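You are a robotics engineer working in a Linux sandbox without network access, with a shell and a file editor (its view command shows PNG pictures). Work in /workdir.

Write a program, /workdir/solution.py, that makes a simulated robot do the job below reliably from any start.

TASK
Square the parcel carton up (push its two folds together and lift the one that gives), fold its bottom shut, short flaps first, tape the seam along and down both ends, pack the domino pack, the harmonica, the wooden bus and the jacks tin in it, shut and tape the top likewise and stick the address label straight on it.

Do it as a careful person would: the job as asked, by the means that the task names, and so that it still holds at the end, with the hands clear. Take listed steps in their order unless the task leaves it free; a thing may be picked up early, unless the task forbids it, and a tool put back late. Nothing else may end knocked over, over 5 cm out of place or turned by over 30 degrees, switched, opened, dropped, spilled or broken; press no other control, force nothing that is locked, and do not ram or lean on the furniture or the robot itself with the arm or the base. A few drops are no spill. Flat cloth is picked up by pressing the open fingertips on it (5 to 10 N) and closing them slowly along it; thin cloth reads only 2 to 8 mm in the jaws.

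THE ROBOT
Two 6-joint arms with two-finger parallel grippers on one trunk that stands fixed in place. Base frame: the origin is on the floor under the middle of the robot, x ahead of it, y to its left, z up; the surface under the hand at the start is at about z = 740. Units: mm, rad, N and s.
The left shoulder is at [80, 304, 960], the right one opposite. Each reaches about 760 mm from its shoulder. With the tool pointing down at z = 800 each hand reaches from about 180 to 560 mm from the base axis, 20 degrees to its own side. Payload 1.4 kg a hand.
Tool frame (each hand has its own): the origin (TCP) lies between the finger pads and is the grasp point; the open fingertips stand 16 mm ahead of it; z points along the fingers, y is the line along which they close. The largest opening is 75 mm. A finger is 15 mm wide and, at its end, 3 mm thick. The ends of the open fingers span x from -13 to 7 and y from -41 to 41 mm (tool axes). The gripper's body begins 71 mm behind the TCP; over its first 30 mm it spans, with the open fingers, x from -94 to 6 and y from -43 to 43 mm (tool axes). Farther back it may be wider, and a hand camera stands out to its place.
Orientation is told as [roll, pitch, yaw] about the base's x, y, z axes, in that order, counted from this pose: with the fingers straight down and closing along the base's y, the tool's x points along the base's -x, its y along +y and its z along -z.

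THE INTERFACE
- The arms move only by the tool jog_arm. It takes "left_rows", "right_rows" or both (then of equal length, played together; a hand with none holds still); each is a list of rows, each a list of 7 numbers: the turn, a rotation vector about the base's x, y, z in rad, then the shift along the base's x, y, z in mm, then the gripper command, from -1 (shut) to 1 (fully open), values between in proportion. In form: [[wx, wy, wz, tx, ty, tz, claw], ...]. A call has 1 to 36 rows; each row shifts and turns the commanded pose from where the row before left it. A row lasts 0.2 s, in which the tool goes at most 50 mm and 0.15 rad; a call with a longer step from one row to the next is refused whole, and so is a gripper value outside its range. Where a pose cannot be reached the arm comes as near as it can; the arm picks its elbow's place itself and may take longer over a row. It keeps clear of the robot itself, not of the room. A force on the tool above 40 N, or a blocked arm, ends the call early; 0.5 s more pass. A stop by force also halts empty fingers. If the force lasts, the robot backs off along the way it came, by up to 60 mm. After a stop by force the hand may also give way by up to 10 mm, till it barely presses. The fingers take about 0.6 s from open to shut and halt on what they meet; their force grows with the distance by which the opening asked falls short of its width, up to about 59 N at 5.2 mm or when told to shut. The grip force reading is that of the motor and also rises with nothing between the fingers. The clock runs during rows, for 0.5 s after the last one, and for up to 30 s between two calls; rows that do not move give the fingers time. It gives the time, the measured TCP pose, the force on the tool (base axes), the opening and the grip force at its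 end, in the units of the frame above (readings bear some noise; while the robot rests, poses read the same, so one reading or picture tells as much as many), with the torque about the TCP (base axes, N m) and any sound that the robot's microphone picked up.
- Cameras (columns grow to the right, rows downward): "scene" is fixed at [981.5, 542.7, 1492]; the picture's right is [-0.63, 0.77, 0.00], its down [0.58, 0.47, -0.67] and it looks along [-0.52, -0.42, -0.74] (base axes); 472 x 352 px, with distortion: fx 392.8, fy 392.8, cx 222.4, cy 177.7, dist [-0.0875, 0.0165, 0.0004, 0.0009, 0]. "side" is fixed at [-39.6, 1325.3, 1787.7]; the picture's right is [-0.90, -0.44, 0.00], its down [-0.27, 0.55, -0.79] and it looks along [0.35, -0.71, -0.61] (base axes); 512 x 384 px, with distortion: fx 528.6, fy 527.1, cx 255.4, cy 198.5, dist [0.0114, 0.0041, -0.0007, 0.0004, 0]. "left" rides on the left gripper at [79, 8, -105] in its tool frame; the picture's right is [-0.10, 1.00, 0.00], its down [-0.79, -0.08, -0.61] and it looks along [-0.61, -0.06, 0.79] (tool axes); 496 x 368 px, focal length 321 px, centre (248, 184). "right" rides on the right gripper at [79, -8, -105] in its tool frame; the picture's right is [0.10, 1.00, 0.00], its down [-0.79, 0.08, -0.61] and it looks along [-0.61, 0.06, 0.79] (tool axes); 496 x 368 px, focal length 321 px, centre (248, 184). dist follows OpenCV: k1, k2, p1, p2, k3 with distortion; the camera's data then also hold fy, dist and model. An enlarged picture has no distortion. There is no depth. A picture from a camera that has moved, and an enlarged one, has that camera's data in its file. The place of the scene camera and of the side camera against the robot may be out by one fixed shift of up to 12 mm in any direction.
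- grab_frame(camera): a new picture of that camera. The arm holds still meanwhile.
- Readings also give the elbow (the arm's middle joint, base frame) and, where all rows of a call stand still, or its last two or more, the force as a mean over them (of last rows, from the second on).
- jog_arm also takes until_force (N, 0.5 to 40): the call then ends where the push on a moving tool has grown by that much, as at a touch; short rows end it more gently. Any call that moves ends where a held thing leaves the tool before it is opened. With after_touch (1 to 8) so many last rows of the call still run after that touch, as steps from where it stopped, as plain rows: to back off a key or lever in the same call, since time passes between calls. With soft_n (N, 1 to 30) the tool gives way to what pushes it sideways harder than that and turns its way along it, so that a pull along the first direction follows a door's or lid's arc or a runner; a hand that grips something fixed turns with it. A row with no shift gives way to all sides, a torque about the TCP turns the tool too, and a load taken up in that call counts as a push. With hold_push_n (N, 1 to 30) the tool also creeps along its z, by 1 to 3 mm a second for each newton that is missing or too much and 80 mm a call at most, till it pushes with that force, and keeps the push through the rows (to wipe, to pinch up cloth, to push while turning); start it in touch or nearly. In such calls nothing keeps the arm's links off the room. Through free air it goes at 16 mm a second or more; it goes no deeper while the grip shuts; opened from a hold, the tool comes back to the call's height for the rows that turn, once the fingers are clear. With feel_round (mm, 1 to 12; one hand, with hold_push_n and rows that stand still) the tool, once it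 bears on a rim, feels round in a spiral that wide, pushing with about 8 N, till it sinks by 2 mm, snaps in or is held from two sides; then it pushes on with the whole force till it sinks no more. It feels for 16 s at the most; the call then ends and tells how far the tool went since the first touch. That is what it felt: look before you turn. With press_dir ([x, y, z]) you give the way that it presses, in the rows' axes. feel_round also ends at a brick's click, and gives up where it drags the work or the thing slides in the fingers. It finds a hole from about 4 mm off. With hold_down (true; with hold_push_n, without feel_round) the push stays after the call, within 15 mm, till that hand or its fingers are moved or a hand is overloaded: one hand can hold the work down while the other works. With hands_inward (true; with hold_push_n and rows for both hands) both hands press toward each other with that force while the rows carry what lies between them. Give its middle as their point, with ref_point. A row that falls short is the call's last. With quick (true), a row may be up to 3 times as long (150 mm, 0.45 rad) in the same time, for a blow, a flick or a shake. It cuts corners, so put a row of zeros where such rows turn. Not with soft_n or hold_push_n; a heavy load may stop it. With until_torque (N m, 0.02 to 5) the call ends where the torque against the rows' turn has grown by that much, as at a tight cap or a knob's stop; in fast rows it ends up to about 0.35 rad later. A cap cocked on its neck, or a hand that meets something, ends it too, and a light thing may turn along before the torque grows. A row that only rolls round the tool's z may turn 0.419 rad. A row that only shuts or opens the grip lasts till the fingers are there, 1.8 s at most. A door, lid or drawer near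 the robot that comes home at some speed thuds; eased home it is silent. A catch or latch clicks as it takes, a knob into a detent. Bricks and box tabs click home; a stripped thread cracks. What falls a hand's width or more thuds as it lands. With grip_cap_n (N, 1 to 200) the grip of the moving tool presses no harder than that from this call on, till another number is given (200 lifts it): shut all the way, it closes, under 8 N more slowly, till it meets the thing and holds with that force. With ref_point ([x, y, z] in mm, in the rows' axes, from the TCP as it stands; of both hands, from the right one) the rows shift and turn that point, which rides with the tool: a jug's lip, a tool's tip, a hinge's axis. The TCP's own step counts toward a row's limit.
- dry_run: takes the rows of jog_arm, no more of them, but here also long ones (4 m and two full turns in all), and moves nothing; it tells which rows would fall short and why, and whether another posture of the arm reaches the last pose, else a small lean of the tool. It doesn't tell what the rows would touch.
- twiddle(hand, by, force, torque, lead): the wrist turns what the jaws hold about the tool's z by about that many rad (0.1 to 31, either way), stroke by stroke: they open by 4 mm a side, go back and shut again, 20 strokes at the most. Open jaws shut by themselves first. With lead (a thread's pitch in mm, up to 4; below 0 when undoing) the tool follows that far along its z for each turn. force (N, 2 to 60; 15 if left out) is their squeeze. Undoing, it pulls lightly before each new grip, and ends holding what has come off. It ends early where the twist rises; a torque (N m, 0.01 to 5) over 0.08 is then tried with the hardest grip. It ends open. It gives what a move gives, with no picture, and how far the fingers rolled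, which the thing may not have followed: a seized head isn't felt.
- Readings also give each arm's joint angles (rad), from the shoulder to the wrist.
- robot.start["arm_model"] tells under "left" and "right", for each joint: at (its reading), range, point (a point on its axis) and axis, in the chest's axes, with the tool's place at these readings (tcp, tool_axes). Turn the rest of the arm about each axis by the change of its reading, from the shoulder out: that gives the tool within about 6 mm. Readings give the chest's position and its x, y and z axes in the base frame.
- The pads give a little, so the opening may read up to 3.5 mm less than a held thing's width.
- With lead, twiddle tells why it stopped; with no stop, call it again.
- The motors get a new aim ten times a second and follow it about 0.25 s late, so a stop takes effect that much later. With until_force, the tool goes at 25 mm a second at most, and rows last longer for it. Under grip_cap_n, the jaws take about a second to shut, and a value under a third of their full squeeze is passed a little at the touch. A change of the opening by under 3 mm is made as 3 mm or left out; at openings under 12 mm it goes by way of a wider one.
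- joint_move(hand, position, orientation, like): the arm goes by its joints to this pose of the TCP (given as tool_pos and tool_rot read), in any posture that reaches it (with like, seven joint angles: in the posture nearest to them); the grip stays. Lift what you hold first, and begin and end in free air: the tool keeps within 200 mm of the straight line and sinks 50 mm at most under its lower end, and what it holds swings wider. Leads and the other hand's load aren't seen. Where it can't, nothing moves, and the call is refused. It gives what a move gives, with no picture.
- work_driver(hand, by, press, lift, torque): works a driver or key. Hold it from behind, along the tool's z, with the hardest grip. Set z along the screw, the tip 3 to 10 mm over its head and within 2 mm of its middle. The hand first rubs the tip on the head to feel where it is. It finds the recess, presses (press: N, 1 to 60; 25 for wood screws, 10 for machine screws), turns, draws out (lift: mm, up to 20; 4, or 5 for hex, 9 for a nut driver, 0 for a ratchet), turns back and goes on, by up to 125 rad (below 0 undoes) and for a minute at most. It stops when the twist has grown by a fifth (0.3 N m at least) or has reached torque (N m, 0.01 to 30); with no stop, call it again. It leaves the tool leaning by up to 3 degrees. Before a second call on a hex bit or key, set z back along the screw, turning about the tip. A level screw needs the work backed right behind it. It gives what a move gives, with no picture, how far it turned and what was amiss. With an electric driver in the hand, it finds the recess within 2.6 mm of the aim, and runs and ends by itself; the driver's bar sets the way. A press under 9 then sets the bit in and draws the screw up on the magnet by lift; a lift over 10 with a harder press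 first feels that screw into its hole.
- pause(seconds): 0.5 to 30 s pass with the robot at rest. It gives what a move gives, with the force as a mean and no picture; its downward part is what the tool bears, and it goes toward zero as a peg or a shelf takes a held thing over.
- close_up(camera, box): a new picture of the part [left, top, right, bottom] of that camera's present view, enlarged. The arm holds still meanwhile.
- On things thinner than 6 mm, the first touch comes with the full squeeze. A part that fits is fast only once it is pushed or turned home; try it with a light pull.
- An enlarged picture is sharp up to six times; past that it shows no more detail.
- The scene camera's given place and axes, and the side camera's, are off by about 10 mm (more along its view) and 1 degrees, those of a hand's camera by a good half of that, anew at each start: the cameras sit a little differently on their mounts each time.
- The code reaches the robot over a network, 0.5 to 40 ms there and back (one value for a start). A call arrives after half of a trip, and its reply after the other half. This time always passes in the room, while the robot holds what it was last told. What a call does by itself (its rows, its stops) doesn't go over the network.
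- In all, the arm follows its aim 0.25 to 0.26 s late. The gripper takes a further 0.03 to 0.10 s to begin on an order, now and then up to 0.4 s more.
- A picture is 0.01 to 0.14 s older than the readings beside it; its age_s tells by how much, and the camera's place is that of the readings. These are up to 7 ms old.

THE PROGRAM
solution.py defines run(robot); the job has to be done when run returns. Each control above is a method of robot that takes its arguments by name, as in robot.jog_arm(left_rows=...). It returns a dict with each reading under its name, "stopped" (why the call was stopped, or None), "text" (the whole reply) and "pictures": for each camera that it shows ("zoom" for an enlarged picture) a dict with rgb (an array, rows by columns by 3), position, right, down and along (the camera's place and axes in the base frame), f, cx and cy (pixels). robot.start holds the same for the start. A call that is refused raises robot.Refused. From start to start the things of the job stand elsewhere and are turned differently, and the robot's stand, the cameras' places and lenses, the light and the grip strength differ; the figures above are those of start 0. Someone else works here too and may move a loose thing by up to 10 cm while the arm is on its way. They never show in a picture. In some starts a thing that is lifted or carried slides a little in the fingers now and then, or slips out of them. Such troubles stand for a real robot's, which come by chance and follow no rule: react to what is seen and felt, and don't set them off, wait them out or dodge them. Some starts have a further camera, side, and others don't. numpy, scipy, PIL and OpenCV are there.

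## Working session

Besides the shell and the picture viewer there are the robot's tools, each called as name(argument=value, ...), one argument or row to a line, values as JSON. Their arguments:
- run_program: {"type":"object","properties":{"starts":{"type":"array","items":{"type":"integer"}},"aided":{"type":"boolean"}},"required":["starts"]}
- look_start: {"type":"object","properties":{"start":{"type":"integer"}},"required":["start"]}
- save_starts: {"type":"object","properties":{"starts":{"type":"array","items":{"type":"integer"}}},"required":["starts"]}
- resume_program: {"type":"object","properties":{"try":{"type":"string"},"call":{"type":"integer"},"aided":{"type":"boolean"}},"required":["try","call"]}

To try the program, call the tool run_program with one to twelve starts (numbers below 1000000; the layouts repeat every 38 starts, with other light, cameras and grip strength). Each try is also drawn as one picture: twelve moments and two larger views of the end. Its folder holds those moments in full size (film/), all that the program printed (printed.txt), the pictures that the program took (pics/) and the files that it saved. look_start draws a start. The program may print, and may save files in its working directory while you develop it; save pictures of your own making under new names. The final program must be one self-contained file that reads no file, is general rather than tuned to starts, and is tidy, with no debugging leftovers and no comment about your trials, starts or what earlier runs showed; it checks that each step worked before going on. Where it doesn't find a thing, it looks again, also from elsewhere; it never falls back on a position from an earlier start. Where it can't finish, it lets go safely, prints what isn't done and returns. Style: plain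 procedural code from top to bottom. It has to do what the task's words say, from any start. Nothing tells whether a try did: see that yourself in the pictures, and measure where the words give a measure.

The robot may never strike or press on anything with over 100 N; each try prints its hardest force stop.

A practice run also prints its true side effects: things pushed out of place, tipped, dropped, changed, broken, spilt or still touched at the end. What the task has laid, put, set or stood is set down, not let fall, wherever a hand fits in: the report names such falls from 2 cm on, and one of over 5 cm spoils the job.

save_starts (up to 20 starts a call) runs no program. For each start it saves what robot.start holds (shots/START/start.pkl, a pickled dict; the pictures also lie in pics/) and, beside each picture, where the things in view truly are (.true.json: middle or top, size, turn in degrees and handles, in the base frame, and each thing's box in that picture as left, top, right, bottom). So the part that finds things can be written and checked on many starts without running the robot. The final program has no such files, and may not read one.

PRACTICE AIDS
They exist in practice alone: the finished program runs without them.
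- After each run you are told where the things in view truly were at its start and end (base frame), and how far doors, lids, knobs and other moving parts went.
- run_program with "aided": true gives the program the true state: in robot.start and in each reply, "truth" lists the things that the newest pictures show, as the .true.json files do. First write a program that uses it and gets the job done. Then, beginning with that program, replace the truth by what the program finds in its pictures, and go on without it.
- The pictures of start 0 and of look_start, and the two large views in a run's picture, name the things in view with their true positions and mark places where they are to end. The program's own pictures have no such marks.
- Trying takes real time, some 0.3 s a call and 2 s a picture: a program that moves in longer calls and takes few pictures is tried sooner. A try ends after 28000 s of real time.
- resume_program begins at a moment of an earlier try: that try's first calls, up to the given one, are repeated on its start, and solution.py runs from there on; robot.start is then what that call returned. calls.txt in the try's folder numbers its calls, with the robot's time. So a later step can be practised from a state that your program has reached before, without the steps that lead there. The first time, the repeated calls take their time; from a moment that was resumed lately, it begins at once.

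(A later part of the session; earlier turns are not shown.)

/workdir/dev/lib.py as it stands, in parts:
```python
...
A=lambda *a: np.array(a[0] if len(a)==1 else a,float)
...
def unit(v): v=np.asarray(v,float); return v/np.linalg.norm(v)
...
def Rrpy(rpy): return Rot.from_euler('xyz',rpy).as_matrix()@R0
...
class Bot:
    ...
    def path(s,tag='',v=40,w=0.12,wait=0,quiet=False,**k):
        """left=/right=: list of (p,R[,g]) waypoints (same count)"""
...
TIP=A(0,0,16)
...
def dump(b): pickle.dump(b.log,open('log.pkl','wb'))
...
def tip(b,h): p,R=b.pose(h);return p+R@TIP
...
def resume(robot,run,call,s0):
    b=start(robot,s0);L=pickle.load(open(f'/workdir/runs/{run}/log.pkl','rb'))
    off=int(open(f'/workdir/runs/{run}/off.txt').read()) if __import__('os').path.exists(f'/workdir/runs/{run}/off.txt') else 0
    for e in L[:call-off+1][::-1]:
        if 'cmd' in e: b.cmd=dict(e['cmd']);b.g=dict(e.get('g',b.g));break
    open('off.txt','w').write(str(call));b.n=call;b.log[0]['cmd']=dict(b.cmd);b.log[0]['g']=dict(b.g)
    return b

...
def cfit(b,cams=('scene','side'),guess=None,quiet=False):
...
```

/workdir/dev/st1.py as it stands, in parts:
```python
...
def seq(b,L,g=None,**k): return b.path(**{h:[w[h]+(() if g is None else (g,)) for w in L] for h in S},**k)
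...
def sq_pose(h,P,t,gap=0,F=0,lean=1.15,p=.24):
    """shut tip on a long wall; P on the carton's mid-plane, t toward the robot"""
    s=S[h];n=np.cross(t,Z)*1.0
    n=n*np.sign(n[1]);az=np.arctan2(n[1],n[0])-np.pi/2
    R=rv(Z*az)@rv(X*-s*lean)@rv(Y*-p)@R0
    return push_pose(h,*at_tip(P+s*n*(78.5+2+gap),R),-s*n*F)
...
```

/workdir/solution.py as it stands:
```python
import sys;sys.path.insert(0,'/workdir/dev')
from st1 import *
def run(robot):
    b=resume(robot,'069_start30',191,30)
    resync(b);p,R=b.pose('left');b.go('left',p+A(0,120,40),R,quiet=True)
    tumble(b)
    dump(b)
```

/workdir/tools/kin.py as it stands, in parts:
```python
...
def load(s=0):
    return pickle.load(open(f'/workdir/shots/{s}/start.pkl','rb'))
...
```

resume_program(
  try="069_start30",
  call=191,
  aided=true,
)

```text
start 30: the program ran to its end; ended at 251 s after 31 calls; force stops 0; side effects: none; picture: runs/070_start30/film.png
truly, at the start (base frame, mm): parcel carton middle [455.0, 105.0, 751.0], turned -90.0 degrees; domino pack middle [321.0, 433.0, 763.0], turned -67.0 degrees; parcel carton inside top [415.0, 105.0, 827.0], turned -90.0 degrees; harmonica middle [335.0, 315.0, 759.0], turned -93.0 degrees; wooden bus middle [419.0, -409.0, 764.0], turned 57.0 degrees; jacks tin middle [406.0, 328.0, 763.0], turned -79.0 degrees; address label middle [523.0, 340.0, 824.0], turned -90.0 degrees; parcel carton back bottom flap middle [371.0, -45.0, 760.0], turned to 0.0 degrees (shut 90.0, open 0.0); parcel carton right bottom flap middle [375.0, -80.0, 753.0], turned to -0.0 degrees (shut 90.0, open 0.0); parcel carton front bottom flap middle [371.0, 105.0, 751.0], turned to 0.0 degrees (shut 90.0, open 0.0); parcel carton back wall middle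 [455.0, -45.0, 760.0], turned to 178.0 degrees (shut 90.0, open 0.0); parcel carton left bottom flap middle [375.0, 140.0, 757.0], turned to 0.0 degrees (shut 90.0, open 0.0); parcel carton right wall middle [455.0, -80.0, 753.0], turned to 2.0 degrees (shut 90.0, open 0.0); packing board middle [455.0, 30.0, 744.0], turned -90.0 degrees; parcel carton left wall middle [455.0, 140.0, 757.0], turned to 2.0 degrees (shut 90.0, open 0.0); parcel carton back top flap middle [539.0, -45.0, 760.0], turned to 0.0 degrees (shut 90.0, open 0.0)
truly, at the end (base frame, mm): parcel carton middle [418.0, 9.0, 870.0], turned -168.0 degrees; domino pack middle [321.0, 433.0, 763.0], turned -67.0 degrees; parcel carton inside top [434.0, -66.0, 910.0], turned -168.0 degrees; harmonica middle [335.0, 315.0, 759.0], turned -93.0 degrees; wooden bus middle [419.0, -409.0, 764.0], turned 57.0 degrees; jacks tin middle [406.0, 328.0, 763.0], turned -79.0 degrees; address label middle [523.0, 340.0, 824.0], turned -90.0 degrees; parcel carton back wall middle [448.0, -142.0, 870.0], turned to 91.3 degrees (shut 90.0, open 0.0); parcel carton back bottom flap middle [440.0, -105.0, 916.0], turned to 90.3 degrees (shut 90.0, open 0.0); parcel carton front bottom flap middle [426.0, -29.0, 916.0], turned to 90.3 degrees (shut 90.0, open 0.0); parcel carton left bottom flap middle [505.0, -50.0, 910.0], turned to 93.1 degrees (shut 90.0, open 0.0); parcel carton right bottom flap middle [361.0, -83.0, 912.0], turned to 90.5 degrees (shut 90.0, open 0.0); parcel carton back top flap middle [448.0, -142.0, 787.0], turned to 0.5 degrees (shut 90.0, open 0.0); parcel carton left wall middle [542.0, -43.0, 870.0], turned to 88.7 degrees (shut 90.0, open 0.0); parcel carton front top flap middle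 [418.0, 8.0, 787.0], turned to 1.5 degrees (shut 90.0, open 0.0); red tape gun middle [440.0, -272.0, 778.0], turned -3.0 degrees
truly, parts that move: parcel carton back bottom flap turns from 90 (shut) to 0 (open) degrees: 0 at the start, 0 to 90.3 on the way, 90.3 at the end; parcel carton right bottom flap turns from 90 (shut) to 0 (open) degrees: -0 at the start, -0 to 90.7 on the way, 90.5 at the end; parcel carton front bottom flap turns from 90 (shut) to 0 (open) degrees: 0 at the start, 0 to 90.4 on the way, 90.3 at the end; parcel carton back wall turns from 90 (shut) to 0 (open) degrees: 178 at the start, 91.3 to 178 on the way, 91.3 at the end; parcel carton left bottom flap turns from 90 (shut) to 0 (open) degrees: 0 at the start, 0 to 93.5 on the way, 93.1 at the end; parcel carton right wall turns from 90 (shut) to 0 (open) degrees: 2 at the start, 2 to 88.7 on the way, 88.7 at the end; parcel carton left wall turns from 90 (shut) to 0 (open) degrees: 2 at the start, 2 to 88.7 on the way, 88.7 at the end; parcel carton back top flap turns from 90 (shut) to 0 (open) degrees: 0 at the start, -0.2 to 1.6 on the way, 0.5 at the end
  CARTON [403.5 -95.4 870.4] u [98. 20.  0.] w [   0.    0. -100.] th 88.7 e1 Kb=90 Kt=2 fb=90 lb=94 rb=91 rt=0
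[197] t=235.0      l [319.  -16.8 850.3] err [-5.5  4.2 -7.7] [ 0.8  0.5 -0.4] F [-0.6  4.4 -0.3] w 0.0 37.4
    r [ 357.5 -198.9  850. ] err [ 2.  -3.9 -3.7] [-0.8 -0.8  0.2] F [ 0.9 -3.3 -1. ] w 0.0 36.7
  CARTON [403.4 -95.4 870.3] u [98. 21.  0.] w [   0.    0. -100.] th 88.7 e1 Kb=90 Kt=2 fb=90 ft=0 rb=91 rt=0
  CARTON [403.  -95.5 870.4] u [98. 20.  0.] w [   0.    0. -100.] th 88.7 e1 Kb=90 Kt=1 fb=90 ft=0 lb=94 rb=91 rt=0
  CARTON [397.  -97.9 884.3] u [ 97.  21. -11.] w [-11.  -5. -99.] th 88.7 e1 Kb=90 Kt=1 fb=90 ft=0 lb=94 rb=91 rt=0
  CARTON [ 386.9 -102.2  889.5] u [ 96.  20. -20.] w [-20.  -3. -98.] th 88.7 e1 Kb=90 Kt=1 fb=90 ft=0 lb=94 rb=91 rt=0
[206] t=241.4      l [246.1  -0.2 973.9] err [-1.3  1.5 -1. ] [-0.2 -0.7 -0.6] F [ 2.2 -0.7 -0.8] w 0.0 38.5
    r [ 280.3 -178.2  967.5] err [ 1.1 -0.6 -2.3] [-0.4  0.3  0.2] F [ 1.8 -0.9 -0.3] w 0.0 36.5
  CARTON [ 366.9 -105.5  870.4] u [98. 19.  0.] w [   0.    0. -100.] th 88.7 e1 Kb=90 Kt=1 fb=90 ft=0 lb=93 rb=91 rt=0
  CARTON [ 366.9 -105.5  870.4] u [98. 19.  0.] w [   0.    0. -100.] th 88.7 e1 Kb=90 Kt=1 fb=90 ft=0 lb=93 rb=91 rt=0
  CARTON [ 367.  -105.5  870.4] u [98. 19.  0.] w [   0.   -0. -100.] th 88.7 e1 Kb=90 Kt=1 fb=90 ft=0 lb=93 rb=91
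  CARTON [ 367.3 -105.5  870.4] u [98. 19.  0.] w [   0.   -0. -100.] th 88.7 e1 Kb=90 Kt=1 fb=90 ft=0 lb=93 rb=91
  CARTON [398.7 -89.5 870.4] u [98. 22. -0.] w [  -0.    0. -100.] th 88.7 e1 Kb=90 Kt=-0 fb=90 ft=0 lb=93 rb=91
  CARTON [421.5 -76.9 870.5] u [97. 25. -0.] w [  -0.    0. -100.] th 88.7 e1 Kb=90 fb=90 ft=1 lb=93 lt=-0 rb=91
  CARTON [433.  -66.5 870.5] u [98. 21. -0.] w [  -0.   -0. -100.] th 88.7 e1 Kb=90 Kt=0 fb=90 ft=2 lb=93 rb=90
```

```bash
cd /workdir; python - <<'E'
import sys;sys.path.insert(0,'/workdir/dev')
from st1 import *
L=pickle.load(open('runs/070_start30/log.pkl','rb'))
c=A(403.5,-95.4,870.4);t=-unit([.98,.2,0]);n=np.cross(Z,-t)
for i,e in enumerate(L[:16]):
    if 'cmd' in e and 'left_tool_pos' in e:
        o=[]
        for h in S:
            p=A(e[h+'_tool_pos'])+Rrpy(e[h+'_tool_rot'])@TIP-c;pc=e['cmd'][h][0]+e['cmd'][h][1]@TIP-c
            o+=[h[0],A(p@t,p@n,p[2]),'cmd',A(pc@t,pc@n,pc[2]),'F',A(e[h+'_force'])]
        print(191+i,*o)
E
cat runs/03[5-9]*/solution.py | head -90; cat runs/03[5-9]*/printed.txt | cut -c1-150 | head -60
```

```text
191 l [158.1 117.6  70.6] cmd [157.8 117.2  71.5] F [ 0.8 -1.1  0.5] r [  44.  -187.8   40. ] cmd [  43.4 -188.5   40.1] F [-0.4  0.4 -1.1]
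192 l [131.6 232.8 114.1] cmd [134.1 235.2 110.6] F [ 0.6 -1.1  0.9] r [  44.  -187.8   40.1] cmd [  44.  -187.8   40. ] F [-0.5 -0.3 -0.1]
195 l [ 62.5 123.3  76.2] cmd [ 59.7 120.7  79.9] F [ 0.1 -0.7  1.6] r [  59.4 -121.2   79.9] cmd [  60.2 -120.3   79.9] F [-2.3  0.7 -0.2]
196 l [ 62.   86.5 -32.1] cmd [ 59.8  83.7 -30.1] F [-1.7  0.6  0.9] r [ 61.7 -84.1 -31.9] cmd [ 60.2 -83.3 -30.1] F [ 1.  -1.3 -1. ]
197 l [ 63.5  79.5 -26. ] cmd [ 58.8  74.2 -18.1] F [-0.6  4.4 -0.3] r [ 62.  -77.9 -26.4] cmd [ 63.2 -73.6 -22.5] F [ 0.9 -3.3 -1. ]
198 l [63.2 79.4 -2.9] cmd [59.  74.3  6.9] F [ 0.   4.4 -1.7] r [ 61.3 -78.1  -2.8] cmd [ 63.1 -73.6   2.5] F [ 0.6 -3.4 -1.4]
200 l [63.8 80.5 32. ] cmd [59.3 74.6 41.7] F [-0.5  4.  -1.6] r [ 61.4 -77.2  32.2] cmd [ 62.9 -73.7  37.6] F [ 0.7 -3.8 -1.5]
202 l [64.1 79.4 70. ] cmd [59.6 74.9 81.4] F [ 0.7  3.1 -2.5] r [ 60.7 -77.6  71.2] cmd [ 62.7 -73.7  77.7] F [ 0.5 -2.3 -1.4]
204 l [63.4 79.3 88.8] cmd [59.7 75.1 99.8] F [-0.4  0.6 -2.1] r [ 60.6 -77.   90.3] cmd [ 62.7 -73.8  96.3] F [-0.5  0.  -1.5]
206 l [131.5 110.2  98. ] cmd [130.4 108.5  98.9] F [ 2.2 -0.7 -0.8] r [133.6 -42.1  91.2] cmd [134.4 -41.3  93.6] F [ 1.8 -0.9 -0.3]
import sys;sys.path.insert(0,'/workdir/dev')
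from st1 import *
def run(robot):
    b=start(robot);h='right'
    c=A(b.truth['parcel carton']['centre'])
    for name,P in(('board',A(c[0]-150,c[1]-200,749)),('card',A(c[0]-10,c[1]-100,760))):
      for g in(.5,-1):
        for pit in(-.5,0,.3):
            R=Rrpy([0,pit,0])
            b.go(h,*at_tip(P+[0,0,25],R),g=g,wait=3,quiet=True)
            p=touch(b,h,[0,0,-40],quiet=True)
            b.go(h,*push_pose(h,p-[0,0,3],R,[0,0,-12]),quiet=True)
            o=[]
            for d in(40,-40):
                b.by(h,[0,d,0],v=8,wait=2,quiet=True);o.append(A(b.s['right_mean force']))
            b.pic('scene')
            print(name,g,pit,*o,b.truth['parcel carton']['centre'])
            b.by(h,[0,0,40],quiet=True)
import sys;sys.path.insert(0,'/workdir/dev')
from st1 import *
def run(robot):
    b=start(robot);h='right'
    c=A(b.truth['parcel carton']['centre'])
    for name,P in(('board',A(c[0]-150,c[1]-200,749)),('card',A(c[0]-70,c[1]-170,762))):
      for g in(.5,-1):
        for pit in(-.5,0):
            R=Rrpy([0,pit,0])
            b.go(h,*at_tip(P+[0,0,25],R),g=g,wait=3,quiet=True)
            b.go(h,*push_pose(h,*at_tip(P-[0,0,3],R),[0,0,-12]),v=5,wait=2,quiet=True)
            o=[tip(b,h),A(b.s['right_mean force'])]
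            for d in(40,-40):
                b.by(h,[0,d,0],v=8,wait=2,quiet=True);o.append(A(b.s['right_mean force']))
            b.pic('scene')
            print(name,g,pit,*o,b.truth['parcel carton']['centre'])
            b.by(h,[0,0,40],quiet=True)
import sys;sys.path.insert(0,'/workdir/dev')
from st1 import *
def run(robot):
    b=start(robot);h='right'
    c=A(b.truth['parcel carton']['centre'])
    P=A(c[0]-150,c[1]-200,749);R=Rrpy([0,-.5,0])
    b.go(h,*at_tip(P+[0,0,25],R),g=.5,wait=3);print(b.s['text'][:600])
    for name,P in(('board',A(c[0]-30,c[1]-300,749)),('card',A(c[0]-50,c[1]-170,762))):
      for g in(.0,-1):
        for pit in(-.5,0):
            R=Rrpy([0,pit,np.pi/2*0]);b.sync(h)
            b.go(h,*at_tip(P+[-110*(name=='board'),-0,95],R),g=g,wait=3,quiet=True)
            Q=P+[-110*(name=='board'),0,0]
            b.go(h,*at_tip(Q+[0,0,15],R),quiet=True)
            b.go(h,*push_pose(h,*at_tip(Q-[0,0,3],R),[0,0,-12]),v=5,wait=2,quiet=True)
            o=[tip(b,h),A(b.s['right_force'])]
            for d in(30,-30):
                b.by(h,[0,d,0],v=8,wait=2,quiet=True);o.append(A(b.s['right_force']))
            b.pic('scene')
            print(name,g,pit,*o,b.truth['parcel carton']['centre'])
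            b.by(h,[0,0,40],quiet=True)
import sys;sys.path.insert(0,'/workdir/dev')
from st1 import *
def run(robot):
    b=start(robot)
    c=A(b.truth['parcel carton']['centre'])
    for h,name,Q in(('right','back wall',A(c[0]+10,c[1]-170,760)),('left','left wall',A(c[0]+10,c[1]+20,758))):
      for g,rpy in((.5,(0,-.95,0)),(-1,(0,-.95,0)),(.5,(0,-.4,0))):
            R=Rrpy(rpy);b.sync(h)
            b.go(h,*at_tip(Q+[0,0,95],R),g=g,wait=3,quiet=True)
            b.go(h,*at_tip(Q+[0,0,15],R),quiet=True)
            b.go(h,*push_pose(h,*at_tip(Q+[0,0,1],R),[0,0,-8]),v=5,wait=2,quiet=True)
            o=[tip(b,h),A(b.s[h+'_force'])]
            for d in(40,-40):
                b.by(h,[0,d,0],v=8,wait=2,quiet=True);o.append(A(b.s[h+'_force']))
            b.pic('scene')
            print(name,g,rpy,*o,b.truth['parcel carton']['centre'])
            b.by(h,[0,0,80],quiet=True)
      b.by(h,[-80,-200 if h=='right' else 100,80],quiet=True)
import sys;sys.path.insert(0,'/workdir/dev')
from st1 import *
def run(robot):
    b=start(robot);h='right'
    c=A(b.truth['parcel carton']['centre']);Q=A(c[0]-20,c[1]-160,759)
    for name,g,roll,angs in(('+x',.3,np.pi/2,(.5,.6,.7,.8)),('y',-1,0,(.5,.65,.8,.95)),('-x',.3,-np.pi/2,(.4,.55,.7))):
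        for a in angs:
            R=rv(X*a)@rv(Z*-roll)@R0;b.sync(h)
            if a==angs[0]:
                b.go(h,*at_tip(Q+[0,0,115],b.cmd[h][1]),g=g,quiet=True);b.path(right=turn_path(b.cmd[h][1],R,h,at_tip(Q+[0,0,115],R)[0]),quiet=True)
            b.go(h,*at_tip(Q+[0,0,25],R),quiet=True)
            b.go(h,*push_pose(h,*at_tip(Q+[0,0,1],R),[0,0,-7]),v=8,wait=1,quiet=True)
            o=[tip(b,h),A(b.s[h+'_force'])]
            for d in(25,-50):
                b.by(h,[d,0,0],v=8,wait=1,quiet=True);o.append(A(b.s[h+'_force']))
            b.pic('scene')
board 0.5 -0.5 [-0.5 -2.1  0. ] [1.4 1.7 0.1] [455.0, 105.0, 751.0]
board 0.5 0 [-1.4 -1.6  0.3] [ 1.7  1.3 -0.4] [455.0, 105.0, 751.0]
board 0.5 0.3 [-2.1 -1.9  0.3] [ 2.2  1.6 -0.6] [455.0, 105.0, 751.0]
board -1 -0.5 [-0.9 -1.5 -0. ] [ 0.7  1.3 -0.3] [455.0, 105.0, 751.0]
board -1 0 [-1.5 -1.5  0.1] [ 1.8  1.7 -0.4] [455.0, 105.0, 751.0]
board -1 0.3 [-2.3 -1.9  0.2] [ 2.1  1.9 -0.4] [455.0, 105.0, 751.0]
card 0.5 -0.5 [-2.5 -2.9 -0.1] [ 2.3  2.4 -0.2] [455.0, 105.0, 751.0]
   UNREACH right [445.   5. 801.] [0.62, 1.3, 0.47, 1.37, 1.57, 0.62] -0.02
   UNREACH right [442.6  44.3 803.5] [0.69, 1.41, 0.24, 1.49, 1.6, 0.69] -0.4
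Traceback (most recent call last):
  File "solution.py", line 15, in run
    b.by(h,[0,d,0],v=8,wait=2,quiet=True);o.append(A(b.s['right_mean force']))
                                                     ~~~^^^^^^^^^^^^^^^^^^^^
KeyError: 'right_mean force'
Traceback (most recent call last):
  File "solution.py", line 12, in run
    o=[tip(b,h),A(b.s['right_mean force'])]
                  ~~~^^^^^^^^^^^^^^^^^^^^
KeyError: 'right_mean force'
[1] t=1.5      r [296.7 -89.  802.3] err [-0.6  6.  14.3] [ 0.2  2.1 -0.2] F [0.6 0.1 1.8] w 55.9 0.1
    ! right hand out of reach, approached as far as the arm can: row 5 (row 5: the arm would meet the robot's body; short by 13.0 mm and
time_s: 1.5
left_tool_pos: [275.6, 285.2, 1000.5]
left_tool_rot: [0.009, -0.002, -0.004]
left_force: [-1.1, 0.4, 0.3]
left_ft_torque: [0.0, -0.02, 0.04]
left_grip_width: 75.1
left_gripper_force: 0.0
left_joint angles: [0.063, -0.045, 0.0, 1.789, 1.396, 1.58, 0.059]
left_elbow: [68.0, 299.1, 1224.1]
right_tool_pos: [296.7, -89.0, 802.3]
right_tool_rot: [0.003, -0.464, -0.005]
right_force: [0.6, 0.1, 1.8]
right_ft_torque: [0.02, 0.04, 0.0]
right_grip_width: 55.9
right_gripper_force: 0.1
right_joint angles: [0.806, 0.251, 0.0, 2.327, 0.23, 1.899, 0.756]
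right_elbow: [119.0, -237.9, 1215.9]
right 
board 0.0 -0.5 [ 313.6 -197.8  789.6] [ 0.6 -0.7  0.9] [-0.9 -0.8 -0.1] [ 0.6  0.9 -1. ] [455.0, 105.0, 751.0]
board 0.0 0 [ 316.9 -195.6  747.5] [ 2.1  1.4 25.2] [  2.7 -10.9  29.6] [ 1.8  2.4 24.5] [455.0, 105.0, 751.0]
board -1 -0.5 [ 314.6 -197.   788.3] [-0.5  0.5  1.2] [-1.  -1.3  0.7] [ 1.   0.3 -0.5] [455.0, 105.0, 751.0]
board -1 0 [ 314.4 -196.9  747. ] [ 1.3 -0.2 26.9] [ 2.3 -9.  27.2] [ 2.4 -0.7 27.8] [455.0, 105.0, 751.0]
card 0.0 -0.5 [390.6 -75.3 755.6] [-5.4 -3.1 25.6] [-5.5 -9.7 29.7] [-5.4 -3.  26.3] [456.0, 105.0, 755.0]
card 0.0 0 [403.6 -65.1 757.7] [-1.5 -2.5 18.3] [ 1.9 -9.5 21.5] [ 2.5 -1.4 19.7] [456.0, 105.0, 755.0]
card -1 -0.5 [392.1 -74.3 755.2] [-5.4 -1.6 22.8] [-5.4 -7.6 25.7] [-4.4 -0.4 24.2] [457.0, 105.0, 755.0]
card -1 0 [407.  -67.1 757.8] [-1.5 -1.4 15.8] [ 0.4 -8.5 18.4] [ 1.8 -0.3 18.2] [456.0, 105.0, 755.0]
back wall 0.5 (0, -0.95, 0) [460.1 -69.2 754.1] [-1.  -0.4  9.1] [-0.3 -1.7  8.4] [0.4 0.6 7.5] [455.0, 105.0, 755.0]
back wall -1 (0, -0.95, 0) [459.5 -67.9 754.4] [-0.9 -1.1  8.7] [-0.5 -1.   9. ] [1.7 0.7 8. ] [455.0, 105.0, 755.0]
back wall 0.5 (0, -0.4, 0) [453.  -69.7 757. ] [-1.7 -1.4 11. ] [ -3.  -10.4  17.9] [-0.8  0.1 11.1] [456.0, 108.0, 755.0]
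left wall 0.5 (0, -0.95, 0) [466.9 121.9 762. ] [-0.9 -0.1 11.8] [ 0.5 -0.3  9.4] [-0.9  1.5 10.8] [456.0, 108.0, 751.0]
left wall -1 (0, -0.95, 0) [465.6 122.6 760. ] [-0.4  0.3 12.3] [-0.2 -0.7  9.8] [-0.4  0.5 11. ] [456.0, 108.0, 751.0]
```

```bash
cd /workdir; tail -4 runs/039*/solution.py; for r in 039 040 041; do echo $r; cut -c1-170 runs/$r*/printed.txt | head -24; done; tail -22 runs/040*/solution.py
```

```text
                b.by(h,[d,0,0],v=8,wait=1,quiet=True);o.append(A(b.s[h+'_force']))
            b.pic('scene')
            print(name,a,*o,b.truth['parcel carton']['centre'])
            b.by(h,[25,0,30],quiet=True)
039
+x 0.5 [428.1 -61.5 756.2] [-3.  -6.9 13.9] [-5.8 -1.7  8.5] [ 4.7 -0.2  6.2] [469.0, 103.0, 755.0]
+x 0.6 [430.9 -63.1 756.6] [ 0.  -7.3 13.9] [-6.5 -2.2 11.2] [4.3 0.6 7.6] [488.0, 96.0, 755.0]
+x 0.7 [430.7 -61.9 756.9] [-1.7 -6.6 13.3] [-5.9 -1.1  9.4] [5.4 0.2 7.1] [497.0, 93.0, 755.0]
+x 0.8 [430.9 -62.9 758.5] [-12.   -5.2  29.1] [-10.7  -2.7  21.9] [11.4 -1.2 16.4] [498.0, 100.0, 751.0]
y 0.5 [433.1 -62.3 755.9] [-1.6 -3.5 10.5] [-5.4 -1.3  8. ] [ 4.6 -1.5  7.3] [507.0, 94.0, 755.0]
y 0.65 [434.6 -63.5 755.7] [ 0.4 -2.4 11.4] [-6.  -2.2  9.5] [ 5.  -1.1  8.3] [515.0, 94.0, 755.0]
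y 0.8 [432.9 -61.4 755.5] [-0.2 -3.4 10.5] [-5.1 -1.9  7.3] [3.7 0.5 7.6] [543.0, 65.0, 755.0]
y 0.95 [435.7 -60.7 755.9] [ 1.9 -3.3  8.3] [-4.5 -0.6  7.3] [3.6 1.2 5.7] [550.0, 47.0, 755.0]
-x 0.4 [428.2 -62.7 757.7] [-0.2 -0.7 10.4] [-8.3 -1.4 15.7] [ 5.5 -2.2  8.6] [550.0, 48.0, 755.0]
-x 0.55 [425.7 -62.  757.8] [-3.2 -2.7 14.9] [-8.2 -4.1 21.2] [ 6.  -2.2 10.5] [549.0, 43.0, 755.0]
-x 0.7 [426.3 -62.  757.9] [-3.8 -6.2 19.5] [-10.2  -8.6  24.4] [ 3.7 -4.5 12.7] [547.0, 41.0, 755.0]
040
  CARTON [463.6  89.1 825.8] u [  5. 100.   0.] w [100.  -5.   0.] th 77.1 e1 Kb=-0 Kt=0 fb=-0 lb=0 rb=2 rt=-0
[17] t=40.6  STOP    l [461.8 261.7 889.3] err [ 2.7 26.1 55.1] [-2.8 -7.4 -3.4] F [-0.3 -0.8  3.5] w 55.9 0.0
    r [442.8 -80.2 859.4] err [ -0.9 -23.3  25.2] [-0.5  0.4 -0.1] F [ 0.1  0.2 -0.9] w 55.9 0.0
    ! stops so far: 1, the hardest at 46 N
    ! stopped in row 30 (left hand): the force on the tool passed its limit at 46 N (the readings are from after the stop); the commande
  CARTON [463.7  89.1 825.7] u [  5. 100.   0.] w [100.  -5.   0.] th 77.1 e1 Kb=-0 lb=0 lt=0 rb=2 rt=-0
[20] t=44.9  STOP    l [468.3 245.8 875.7] err [ 9.9 24.2 41.5] [  1.9 -15.   -2.4] F [-1.3  0.8  2.7] w 54.8 0.2
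    r [443.5 -55.6 841.2] err [ -0.9 -12.7   7. ] [-0.3  0.5  0.4] F [ 0.   0.  -0.7] w 55.9 0.1
    ! stops so far: 2, the hardest at 47 N
    ! stopped in row 18 (left hand): the force on the tool passed its limit at 47 N (the readings are from after the stop); the commande
  CARTON [463.8  89.1 825.7] u [  6. 100.   0.] w [100.  -6.   0.] th 77.1 e1 Kb=-0 lb=0 lt=0 rb=2 rt=-0
[23] t=50.1  STOP    l [475.6 227.5 867. ] err [24.8 16.8 30.1] [  6.8 -22.1   0.3] F [0.7 1.4 6.4] w 55.9 0.2
    r [438.  -32.2 839.6] err [ 0.4 -0.5  0.1] [-0.3 -0.1 -0.4] F [ 0.2 -1.  -0.1] w 55.9 0.0
    ! stops so far: 3, the hardest at 47 N
    ! stopped in row 21 (left hand): the arm was blocked (hand on something outside); the commanded pose is now the measured one
[479.2 211.  864.5] [442.5 -15.8 837.7]
  CARTON [464.3 101.6 826.8] u [  7. 100.   0.] w [100.  -7.  -0.] th 81.2 e1 Kb=-0 Kt=0 lb=0 lt=0 rb=1 rt=-0
[26] t=51.4      l [458.7 216.6 886.5] err [  7.7   5.9 -10.5] [ 2.4 -0.4  2. ] F [-0.7  8.8  3.2] w 55.9 0.1
    r [444.7 -35.4 900.2] err [ 7.3 -3.7  0.9] [ 0.1 -0.1 -2.2] F [ 0.4 -5.9 -1.2] w 56.2 0.3
    ! stops so far: 3, the hardest at 47 N
  CARTON [453.7  90.6 865.5] u [ -1.  98. -19.] w [ 98.  -2. -17.] th 75.2 e1 Kb=-0 Kt=0 lb=0 lt=0 rb=1 rt=-0
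  CARTON [467.2  40.6 850.6] u [-22.  95. -24.] w [97. 23.  0.] th 59.2 e2 Kb=-0 Kt=0 fb=0 lb=2 lt=0 rb=2
  CARTON [466.5  38.7 845.3] u [-21.  96. -19.] w [98. 21.  0.] th 60.9 e1 Kb=-0 Kt=0 fb=0 lb=2 lt=0 rb=2
  CARTON [470.4  35.1 845.7] u [-23.  95. -21.] w [97. 24.  0.] th 55.6 e2 Kb=-0 Kt=0 fb=0 lb=2 lt=0 rb=3
041
  CARTON [463.6  89.1 825.8] u [  5. 100.   0.] w [100.  -5.   0.] th 77.1 e1 Kb=-0 Kt=0 fb=-0 lb=0 rb=2 rt=-0
[17] t=37.6      r [345.7 -21.6 954.4] err [-19.6 -88.6  47.9] [ 22.   24.5 -22.6] F [  8.1 -12.    1.3] w 54.8 0.0
    ! right hand out of reach, approached as far as the arm can: row 15 (row 15: the arm would meet the other arm; short by 6.0 mm and 0
  CARTON [463.6  89.1 825.8] u [  5. 100.   0.] w [100.  -5.   0.] th 77.1 e1 Kb=-0 Kt=0 fb=-0 lb=0 rb=2 rt=-0
[20] t=39.8      r [349.   -5.9 982. ] err [-34.3 -72.   45.3] [ 21.6  27.  -16.9] F [-1.1 -0.4 -0.4] w 0.0 41.4
  CARTON [463.6  89.1 825.8] u [  5. 100.   0.] w [100.  -5.   0.] th 77.1 e1 Kb=-0 Kt=0 fb=-0 lb=0 rb=2 rt=-0
[23] t=41.1      r [ 329.3  -32.6 1032.9] err [-34.5 -72.6  46.2] [ 17.2  28.2 -19.2] F [-0.8  0.3 -1.3] w 0.0 41.7
  CARTON [463.6  89.1 825.8] u [  5. 100.   0.] w [100.  -5.   0.] th 77.1 e1 Kb=-0 Kt=0 fb=-0 lb=0 rb=2 rt=-0
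[26] t=42.5      r [ 308.7  -52.  1058.4] err [-33.2 -72.   45.4] [ 13.1  28.1 -22.3] F [ 0.6  0.5 -0.8] w 0.0 41.6
  CARTON [463.6  89.1 825.8] u [  5. 100.   0.] w [100.  -5.   0.] th 77.1 e1 Kb=-0 Kt=0 fb=-0 lb=0 rb=2 rt=-0
[29] t=44.6      r [ 382.2  -62.  1068. ] err [-33.9 -72.   45.6] [  5.9  28.1 -25.4] F [-2.5 -0.4 -1.5] w 0.0 41.6
  CARTON [463.6  89.1 825.8] u [  5. 100.   0.] w [100.  -5.   0.] th 77.1 e1 Kb=-0 Kt=0 fb=-0 lb=0 rb=2 rt=-0
[32] t=46.8      r [ 453.   -80.9 1016.3] err [-37.  -70.9  47.2] [ -1.   27.8 -26.3] F [-0.1  0.5  0.7] w 0.0 42.1
  CARTON [463.6  89.1 825.8] u [  5. 100.   0.] w [100.  -5.   0.] th 77.1 e1 Kb=-0 Kt=0 fb=-0 lb=0 rb=2 rt=-0
[35] t=49.7      r [ 417.3 -148.9 1016.2] err [-36.2 -71.3  47.1] [ 17.8  22.7 -25.5] F [ 2.7 -0.7  1. ] w 0.0 41.2
  CARTON [463.6  89.1 825.8] u [  5. 100.   0.] w [100.  -5.   0.] th 77.1 e1 Kb=-0 Kt=0 fb=-0 lb=0 rb=2 rt=-0
[38] t=52.6      r [ 376.1 -208.9 1016.8] err [-33.9 -71.   47.7] [ 28.4   3.3 -25.2] F [ 0.9 -0.5  1.6] w 0.0 41.2
  CARTON [463.6  89.2 825.8] u [  5. 100.   0.] w [100.  -5.   0.] th 77.1 e1 Kb=-0 Kt=0 fb=-0 lb=0 rb=2
  CARTON [463.6  89.1 825.8] u [  5. 100.   0.] w [100.  -5.   0.] th 77.1 e1 Kb=-0 Kt=0 fb=-0 lb=0 rb=2 rt=-0
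import sys;sys.path.insert(0,'/workdir/dev')
from st1 import *
def run(robot):
    b=resume(robot,'032_start30',14,30)
    c,R,th=cfit(b);u=R[:,0];az=np.arctan2(u[1],u[0])-np.pi/2
    p0=-1.1;c[2]=832;c[0]-=8
    seq(b,[both(c+[0,0,130],az,p0,175),both(c+[0,0,10],az,p0,150),both(c,az,p0,130)],g=.5,quiet=True);cfit(b)
    seq(b,[both(c,az,p0,116)],v=3,wait=1,quiet=True);cfit(b)
    seq(b,[both(c,az,p0,112,7)],v=3,wait=2);print(edge(b,'left'),edge(b,'right'));cfit(b)
    c2=A(410,10,905)
    seq(b,[both(c+[0,0,60],az,p0,112,7)],v=15);cfit(b)
    for f in(.33,.67,1):
        seq(b,[both(c2,0,p0+f*np.pi/2,112,7)],v=15,w=.06,quiet=True);cfit(b)
    seq(b,[both(c2-[0,0,27],0,p0+np.pi/2,112,7)],v=8);cfit(b)
    seq(b,[both(c2-[0,0,27],0,p0+np.pi/2,150)],v=8,quiet=True);cfit(b)
    dump(b)
```

```bash
cd /workdir
cat > solution.py <<'E'
import sys;sys.path.insert(0,'/workdir/dev')
from st1 import *
def run(robot):
    b=resume(robot,'070_start30',197,30)
    for lean,p,F in((1.15,.24,12),(1.15,.24,20),(1.35,0,8),(1.35,0,14),(.9,0,12),(.9,.5,12)):
        c,R,th=cfit(b,('scene',),quiet=True);t=-R[:,0]*np.sign(R[0,0]);P0=c+t*60+Z*-20
        W=lambda P,**k:{h:sq_pose(h,P,t,lean=lean,p=p,**k) for h in S}
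        seq(b,[W(P0,gap=6)],v=10,quiet=True)
        seq(b,[W(P0,F=F)],v=5,wait=2,quiet=True);z0=[tip(b,h)[2] for h in S];f0=[A(b.s[h+'_force']) for h in S]
        seq(b,[W(P0+Z*30,F=F)],v=6,wait=2,quiet=True)
        c1,R1,_=cfit(b,('scene',),quiet=True)
        print(lean,p,F,'F0',*f0,'F1',*[A(b.s[h+'_force']) for h in S],'tips up',A([tip(b,h)[2] for h in S])-z0,'carton',c1-c,'tilt %.0f'%np.degrees(np.arccos(-R1[2,2])))
        seq(b,[W(P0,F=F),W(P0,gap=6)],v=6,quiet=True)
    dump(b)
E
```

```text
(no output)
```

resume_program(
  try="070_start30",
  call=197,
  aided=true,
)

```text
start 30: the program ran to its end; ended at 285 s after 36 calls; force stops 0; side effects: none; picture: runs/071_start30/film.png
truly, at the start (base frame, mm): parcel carton middle [455.0, 105.0, 751.0], turned -90.0 degrees; domino pack middle [321.0, 433.0, 763.0], turned -67.0 degrees; parcel carton inside top [415.0, 105.0, 827.0], turned -90.0 degrees; harmonica middle [335.0, 315.0, 759.0], turned -93.0 degrees; wooden bus middle [419.0, -409.0, 764.0], turned 57.0 degrees; jacks tin middle [406.0, 328.0, 763.0], turned -79.0 degrees; address label middle [523.0, 340.0, 824.0], turned -90.0 degrees; parcel carton back bottom flap middle [371.0, -45.0, 760.0], turned to 0.0 degrees (shut 90.0, open 0.0); parcel carton right bottom flap middle [375.0, -80.0, 753.0], turned to -0.0 degrees (shut 90.0, open 0.0); parcel carton front bottom flap middle [371.0, 105.0, 751.0], turned to 0.0 degrees (shut 90.0, open 0.0); parcel carton back wall middle [455.0, -45.0, 760.0], turned to 178.0 degrees (shut 90.0, open 0.0); parcel carton left bottom flap middle [375.0, 140.0, 757.0], turned to 0.0 degrees (shut 90.0, open 0.0); parcel carton right wall middle [455.0, -80.0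, 753.0], turned to 2.0 degrees (shut 90.0, open 0.0); packing board middle [455.0, 30.0, 744.0], turned -90.0 degrees; parcel carton left wall middle [455.0, 140.0, 757.0], turned to 2.0 degrees (shut 90.0, open 0.0); parcel carton back top flap middle [539.0, -45.0, 760.0], turned to 0.0 degrees (shut 90.0, open 0.0)
truly, at the end (base frame, mm): parcel carton middle [402.0, -27.0, 870.0], turned -176.0 degrees; domino pack middle [321.0, 433.0, 763.0], turned -68.0 degrees; parcel carton inside top [408.0, -104.0, 910.0], turned -176.0 degrees; harmonica middle [335.0, 315.0, 759.0], turned -93.0 degrees; wooden bus middle [419.0, -409.0, 764.0], turned 57.0 degrees; jacks tin middle [406.0, 328.0, 763.0], turned -79.0 degrees; address label middle [523.0, 340.0, 824.0], turned -90.0 degrees; parcel carton back wall middle [411.0, -181.0, 870.0], turned to 91.3 degrees (shut 90.0, open 0.0); parcel carton back top flap middle [411.0, -180.0, 787.0], turned to 0.9 degrees (shut 90.0, open 0.0); parcel carton front top flap middle [402.0, -27.0, 787.0], turned to 0.0 degrees (shut 90.0, open 0.0); parcel carton right wall middle [295.0, -112.0, 870.0], turned to 88.7 degrees (shut 90.0, open 0.0); parcel carton back bottom flap middle [408.0, -142.0, 916.0], turned to 90.2 degrees (shut 90.0, open 0.0); parcel carton right bottom flap middle [333.0, -110.0, 912.0], turned to 90.3 degrees (shut 90.0, open 0.0); parcel carton right top flap middle [295.0, -112.0, 791.0], turned to 0.0 degrees (shut 90.0, open 0.0); parcel carton front bottom flap middle [405.0, -65.0, 916.0], turned to 90.3 degrees (shut 90.0, open 0.0); red tape gun middle [440.0, -272.0, 778.0], turned -3.0 degrees
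truly, parts that move: parcel carton back bottom flap turns from 90 (shut) to 0 (open) degrees: 0 at the start, 0 to 90.3 on the way, 90.2 at the end; parcel carton right bottom flap turns from 90 (shut) to 0 (open) degrees: -0 at the start, -0 to 90.7 on the way, 90.3 at the end; parcel carton front bottom flap turns from 90 (shut) to 0 (open) degrees: 0 at the start, 0 to 90.4 on the way, 90.3 at the end; parcel carton back wall turns from 90 (shut) to 0 (open) degrees: 178 at the start, 91.3 to 178 on the way, 91.3 at the end; parcel carton left bottom flap turns from 90 (shut) to 0 (open) degrees: 0 at the start, 0 to 93.5 on the way, 93.5 at the end; parcel carton right wall turns from 90 (shut) to 0 (open) degrees: 2 at the start, 2 to 88.7 on the way, 88.7 at the end; parcel carton left wall turns from 90 (shut) to 0 (open) degrees: 2 at the start, 2 to 2 on the way, 2 at the end; parcel carton back top flap turns from 90 (shut) to 0 (open) degrees: 0 at the start, 0 to 2.1 on the way, 0.9 at the end
1.15 0.24 12 F0 [-4.2 11.6 -0.2] [  3.5 -11.9  -0.5] F1 [-0.7 11.5 -0.9] [  2.5 -10.3  -0.6] tips up [28.5 26.9] carton [ 0.1 -2.1  0. ] tilt 0
1.15 0.24 20 F0 [-3.6 19.1 -0.2] [  3.7 -18.8  -1.6] F1 [-3.  19.9 -2.2] [  3.2 -19.3  -1.1] tips up [29.7 26.2] carton [ 1.9 -4.3  0. ] tilt 0
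   UNREACH right [ 360.4 -210.7  853.8] [-0.18, 1.01, 1.53, 1.55, 0.38, -0.98] -0.01
   UNREACH right [ 361.5 -198.6  889.8] [-0.15, 0.92, 1.56, 1.61, 0.33, -0.94] -0.07
[213] t=256.3  SHORT     l [333.5 -14.9 872.4] err [ -3.9   3.3 -16.2] [ 0.2  0.4 -0.5] F [ 0.9  3.8 -3. ] w 0.0 37.6
    r [ 360.8 -200.3  869.6] err [ -0.7  -1.7 -20.2] [-1.3 -0.9  0.7] F [ 2.1 -5.1 -0.6] w 0.0 36.4
    ! right hand out of reach, approached as far as the arm can: row 4 (row 4: joint 4 at its end (1 is at the shoulder); short by 6.0 m
arm can: row 4 (row 4: joint 4 at its end (1 is at the shoulder); short by 6.0 mm and 0.017 rad)
1.35 0 8 F0 [-1.   4.5 -0.1] [-1.  -2.9 -0.1] F1 [ 0.9  3.8 -3. ] [ 2.1 -5.1 -0.6] tips up [18.2 12. ] carton [ 1.6 -1.4 10.2] tilt 5
   UNREACH right [ 360.4 -210.7  853.8] [-0.18, 1.01, 1.53, 1.55, 0.38, -0.98] -0.01
   UNREACH right [ 361.9 -194.1  894.3] [-0.15, 0.91, 1.57, 1.61, 0.3, -0.93] -0.07
1.35 0 14 F0 [-2.4 13.1  0.9] [  1.2 -11.4  -0.2] F1 [ 0.5 10.2 -1. ] [  1.4 -10.5  -2.8] tips up [29.  25.4] carton [ 0.9 -2.1 26.3] tilt 1
0.9 0 12 F0 [-3.2 14.2  2.4] [  3.5 -13.5   1.5] F1 [-0.9 10.3 -1.4] [  0.9 -11.1  -2.6] tips up [27.  25.2] carton [ 3.2 -1.2 16.1] tilt 9
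0.9 0.5 12 F0 [-3.2 17.4  2. ] [ -0.5 -17.7   5. ] F1 [-1.5 11.1 -2. ] [  1.  -11.2  -1.8] tips up [24.4 27.6] carton [ 5.   1.2 15.4] tilt 8
```

```bash
cd /workdir; cat > solution.py <<'E'
import sys;sys.path.insert(0,'/workdir/dev')
from st1 import *
def run(robot):
    b=resume(robot,'070_start30',197,30)
    for lean,p,F in((1.25,0,9),(1.15,.24,9),(1.15,0,9),(1.15,.12,9),(1.15,-.2,9),(1.15,.45,9),(1.0,.24,9),(1.0,0,9),(1.28,.24,9),(.85,.24,9),(.85,-.2,9),(.7,0,9),(.7,.24,9),(1.0,.6,9)):
        c,R,th=cfit(b,('scene',),quiet=True);t=-R[:,0]*np.sign(R[0,0]);P0=c+t*10+Z*-20
        W=lambda P,**k:{h:sq_pose(h,P,t,lean=lean,p=p,**k) for h in S}
        seq(b,[W(P0,gap=8)],v=10,quiet=True)
        seq(b,[W(P0,gap=0),W(P0,F=F)],v=5,wait=1,quiet=True);z0=[tip(b,h)[2] for h in S];f0=[A(b.s[h+'_force']) for h in S]
        seq(b,[W(P0+Z*22,F=F)],v=6,wait=1,quiet=True)
        c1,R1,_=cfit(b,('scene',),quiet=True)
        print(lean,p,'F0',f0[0][1],f0[1][1],'tips up',A([tip(b,h)[2] for h in S])-z0,'carton',c1-c,'w',(R1[:,2]*100).round())
        seq(b,[W(P0,F=F),W(P0,gap=8)],v=6,quiet=True)
    dump(b)
E
python dev/mock.py 2>&1 | tail
```

```text
  MARGIN right -0.32 [ 420.8 -179.6  863.7]
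  MARGIN right -0.36 [ 420.9 -179.6  885.7]
  MARGIN right -0.36 [ 419.9 -201.3  853.1]
  MARGIN right -0.32 [ 409.8 -202.2  852.6]
  MARGIN right 0.0 [ 419.4 -198.8  857.1]
  MARGIN right -0.0 [ 416.  -172.7  870.4]
  MARGIN right -0.07 [ 416.1 -172.7  892.5]
  MARGIN right -0.07 [ 419.4 -198.8  857.1]
  MARGIN right 0.0 [ 416. -198.  859.]
mock ok
```

resume_program(
  try="070_start30",
  call=197,
  aided=true,
)

```text
start 30: the program ran to its end; ended at 333 s after 84 calls; force stops 0; side effects: none; picture: runs/072_start30/film.png
truly, at the start (base frame, mm): parcel carton middle [455.0, 105.0, 751.0], turned -90.0 degrees; domino pack middle [321.0, 433.0, 763.0], turned -67.0 degrees; parcel carton inside top [415.0, 105.0, 827.0], turned -90.0 degrees; harmonica middle [335.0, 315.0, 759.0], turned -93.0 degrees; wooden bus middle [419.0, -409.0, 764.0], turned 57.0 degrees; jacks tin middle [406.0, 328.0, 763.0], turned -79.0 degrees; address label middle [523.0, 340.0, 824.0], turned -90.0 degrees; parcel carton back bottom flap middle [371.0, -45.0, 760.0], turned to 0.0 degrees (shut 90.0, open 0.0); parcel carton right bottom flap middle [375.0, -80.0, 753.0], turned to -0.0 degrees (shut 90.0, open 0.0); parcel carton front bottom flap middle [371.0, 105.0, 751.0], turned to 0.0 degrees (shut 90.0, open 0.0); parcel carton back wall middle [455.0, -45.0, 760.0], turned to 178.0 degrees (shut 90.0, open 0.0); parcel carton left bottom flap middle [375.0, 140.0, 757.0], turned to 0.0 degrees (shut 90.0, open 0.0); parcel carton right wall middle [455.0, -80.0, 753.0], turned to 2.0 degrees (shut 90.0, open 0.0); packing board middle [455.0, 30.0, 744.0], turned -90.0 degrees; parcel carton left wall middle [455.0, 140.0, 757.0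], turned to 2.0 degrees (shut 90.0, open 0.0); parcel carton back top flap middle [539.0, -45.0, 760.0], turned to 0.0 degrees (shut 90.0, open 0.0)
truly, at the end (base frame, mm): parcel carton middle [404.0, -30.0, 870.0], turned 172.0 degrees; domino pack middle [321.0, 433.0, 763.0], turned -68.0 degrees; parcel carton inside top [393.0, -106.0, 910.0], turned 172.0 degrees; harmonica middle [335.0, 315.0, 759.0], turned -93.0 degrees; wooden bus middle [419.0, -409.0, 764.0], turned 57.0 degrees; jacks tin middle [406.0, 328.0, 763.0], turned -79.0 degrees; address label middle [523.0, 340.0, 824.0], turned -90.0 degrees; parcel carton back wall middle [379.0, -182.0, 870.0], turned to 91.3 degrees (shut 90.0, open 0.0); parcel carton front top flap middle [404.0, -30.0, 787.0], turned to -0.2 degrees (shut 90.0, open 0.0); parcel carton back bottom flap middle [385.0, -144.0, 916.0], turned to 90.2 degrees (shut 90.0, open 0.0); parcel carton back top flap middle [379.0, -182.0, 787.0], turned to 0.8 degrees (shut 90.0, open 0.0); parcel carton front bottom flap middle [399.0, -68.0, 916.0], turned to 90.2 degrees (shut 90.0, open 0.0); packing board middle [455.0, 30.0, 744.0], turned -90.0 degrees; parcel carton right wall middle [281.0, -91.0, 870.0], turned to 88.7 degrees (shut 90.0, open 0.0); parcel carton left bottom flap middle [465.0, -116.0, 910.0], turned to 93.4 degrees (shut 90.0, open 0.0); parcel carton right top flap middle [281.0, -90.0, 791.0], turned to 0.0 degrees (shut 90.0, open 0.0)
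truly, parts that move: parcel carton back bottom flap turns from 90 (shut) to 0 (open) degrees: 0 at the start, 0 to 90.3 on the way, 90.2 at the end; parcel carton right bottom flap turns from 90 (shut) to 0 (open) degrees: -0 at the start, -0 to 90.7 on the way, 90.1 at the end; parcel carton front bottom flap turns from 90 (shut) to 0 (open) degrees: 0 at the start, 0 to 90.4 on the way, 90.2 at the end; parcel carton back wall turns from 90 (shut) to 0 (open) degrees: 178 at the start, 91.3 to 178 on the way, 91.3 at the end; parcel carton left bottom flap turns from 90 (shut) to 0 (open) degrees: 0 at the start, 0 to 93.5 on the way, 93.4 at the end; parcel carton right wall turns from 90 (shut) to 0 (open) degrees: 2 at the start, 2 to 88.7 on the way, 88.7 at the end; parcel carton left wall turns from 90 (shut) to 0 (open) degrees: 2 at the start, 2 to 2 on the way, 2 at the end; parcel carton back top flap turns from 90 (shut) to 0 (open) degrees: 0 at the start, 0 to 1.6 on the way, 0.8 at the end
4 -0.2 -0.1] F [-1.4  0.   1.6] w 0.0 38.1
    r [ 411.5 -198.8  857.3] err [-3.6  0.   1.9] [-0.4 -0.6 -1.6] F [-2.4  0.1  1.3] w 0.0 36.2
    ! right hand out of reach, approached as far as the arm can: row 6 (row 6: joint 4 at its end (1 is at the shoulder); short by 5.0 m
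arm can: row 6 (row 6: joint 4 at its end (1 is at the shoulder); short by 5.0 mm and 0.017 rad)
   UNREACH right [ 413.5 -191.   855.4] [-0.08, 1.1, 1.19, 1.57, 0.43, -0.76] -0.03
   UNREACH right [ 413.8 -181.3  864.4] [-0.07, 1.1, 1.19, 1.59, 0.38, -0.75] -0.06
   UNREACH right [ 413.9 -181.3  886.5] [-0.07, 1.06, 1.19, 1.65, 0.38, -0.75] -0.11
1.25 0 F0 5.3 -4.2 tips up [21.8 16.7] carton [-0.4 -0.6  0.1] w [   0.   -0. -100.]
   UNREACH right [ 413.8 -181.3  864.4] [-0.07, 1.1, 1.19, 1.59, 0.38, -0.75] -0.06
   UNREACH right [ 415.1 -198.8  855.4] [-0.1, 1.12, 1.16, 1.61, 0.44, -0.79] -0.07
1.15 0.24 F0 7.7 -7.7 tips up [22.2 19.3] carton [-1.3 -1.8  0.1] w [   0.    0. -100.]
1.15 0 F0 5.8 -5.9 tips up [21.3 20.1] carton [ 0.  -1.   0.1] w [   0.    0. -100.]
1.15 0.12 F0 6.0 -4.0 tips up [21.5 20.1] carton [ 0.  -0.7  0.1] w [   0.   -0. -100.]
   UNREACH right [ 402.5 -202.4  856.8] [-0.09, 1.07, 1.2, 1.58, 0.55, -0.69] -0.04
   UNREACH right [ 401.9 -194.4  856.8] [-0.07, 1.06, 1.22, 1.55, 0.54, -0.66] -0.01
   UNREACH right [ 405.5 -182.1  867.1] [-0.06, 1.06, 1.22, 1.56, 0.46, -0.65] -0.02
   UNREACH right [ 405.5 -182.2  889.2] [-0.06, 1.01, 1.21, 1.61, 0.46, -0.65] -0.08
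1.15 -0.2 F0 6.2 -7.2 tips up [20.  20.2] carton [-0.4 -0.7  0.1] w [   0.    0. -100.]
   UNREACH right [ 405.5 -182.1  867.1] [-0.06, 1.06, 1.22, 1.56, 0.46, -0.65] -0.02
   UNREACH right [ 402.5 -202.4  856.8] [-0.09, 1.07, 1.2, 1.58, 0.55, -0.69] -0.04
1.15 0.45 F0 10.8 -9.5 tips up [20.9 21.3] carton [-2.  -0.7  1.4] w [  -0.   -2. -100.]
1.0 0.24 F0 8.7 -7.2 tips up [19.1 22. ] carton [ 1.  -1.1 16.8] w [-16.  -0. -99.]
1.0 0 F0 7.6 -7.9 tips up [19.2 20.9] carton [-0.4 -0.6  0.3] w [  -0.   -0. -100.]
1.28 0.24 F0 3.9 -4.5 tips up [19.1 21.2] carton [ 2.9 -1.7 16.7] w [-16.   0. -99.]
0.85 0.24 F0 7.2 -7.0 tips up [20.5 21.7] carton [ 2.8 -0.3 17.4] w [-17.   1. -99.]
0.85 -0.2 F0 7.4 -8.8 tips up [20.2 20.1] carton [ 5.  -0.9 18.5] w [-19.   2. -98.]
0.7 0 F0 8.3 -8.2 tips up [17.8 20.9] carton [ 1.4 -0.7 19.7] w [  -1.   -1. -100.]
0.7 0.24 F0 8.2 -8.5 tips up [19.1 21.5] carton [ 3.5  0.5 17. ] w [-15.  -0. -99.]
1.0 0.6 F0 8.3 -6.9 tips up [19.2 22.3] carton [ 1.7  0.4 17.6] w [-16.   0. -99.]
```

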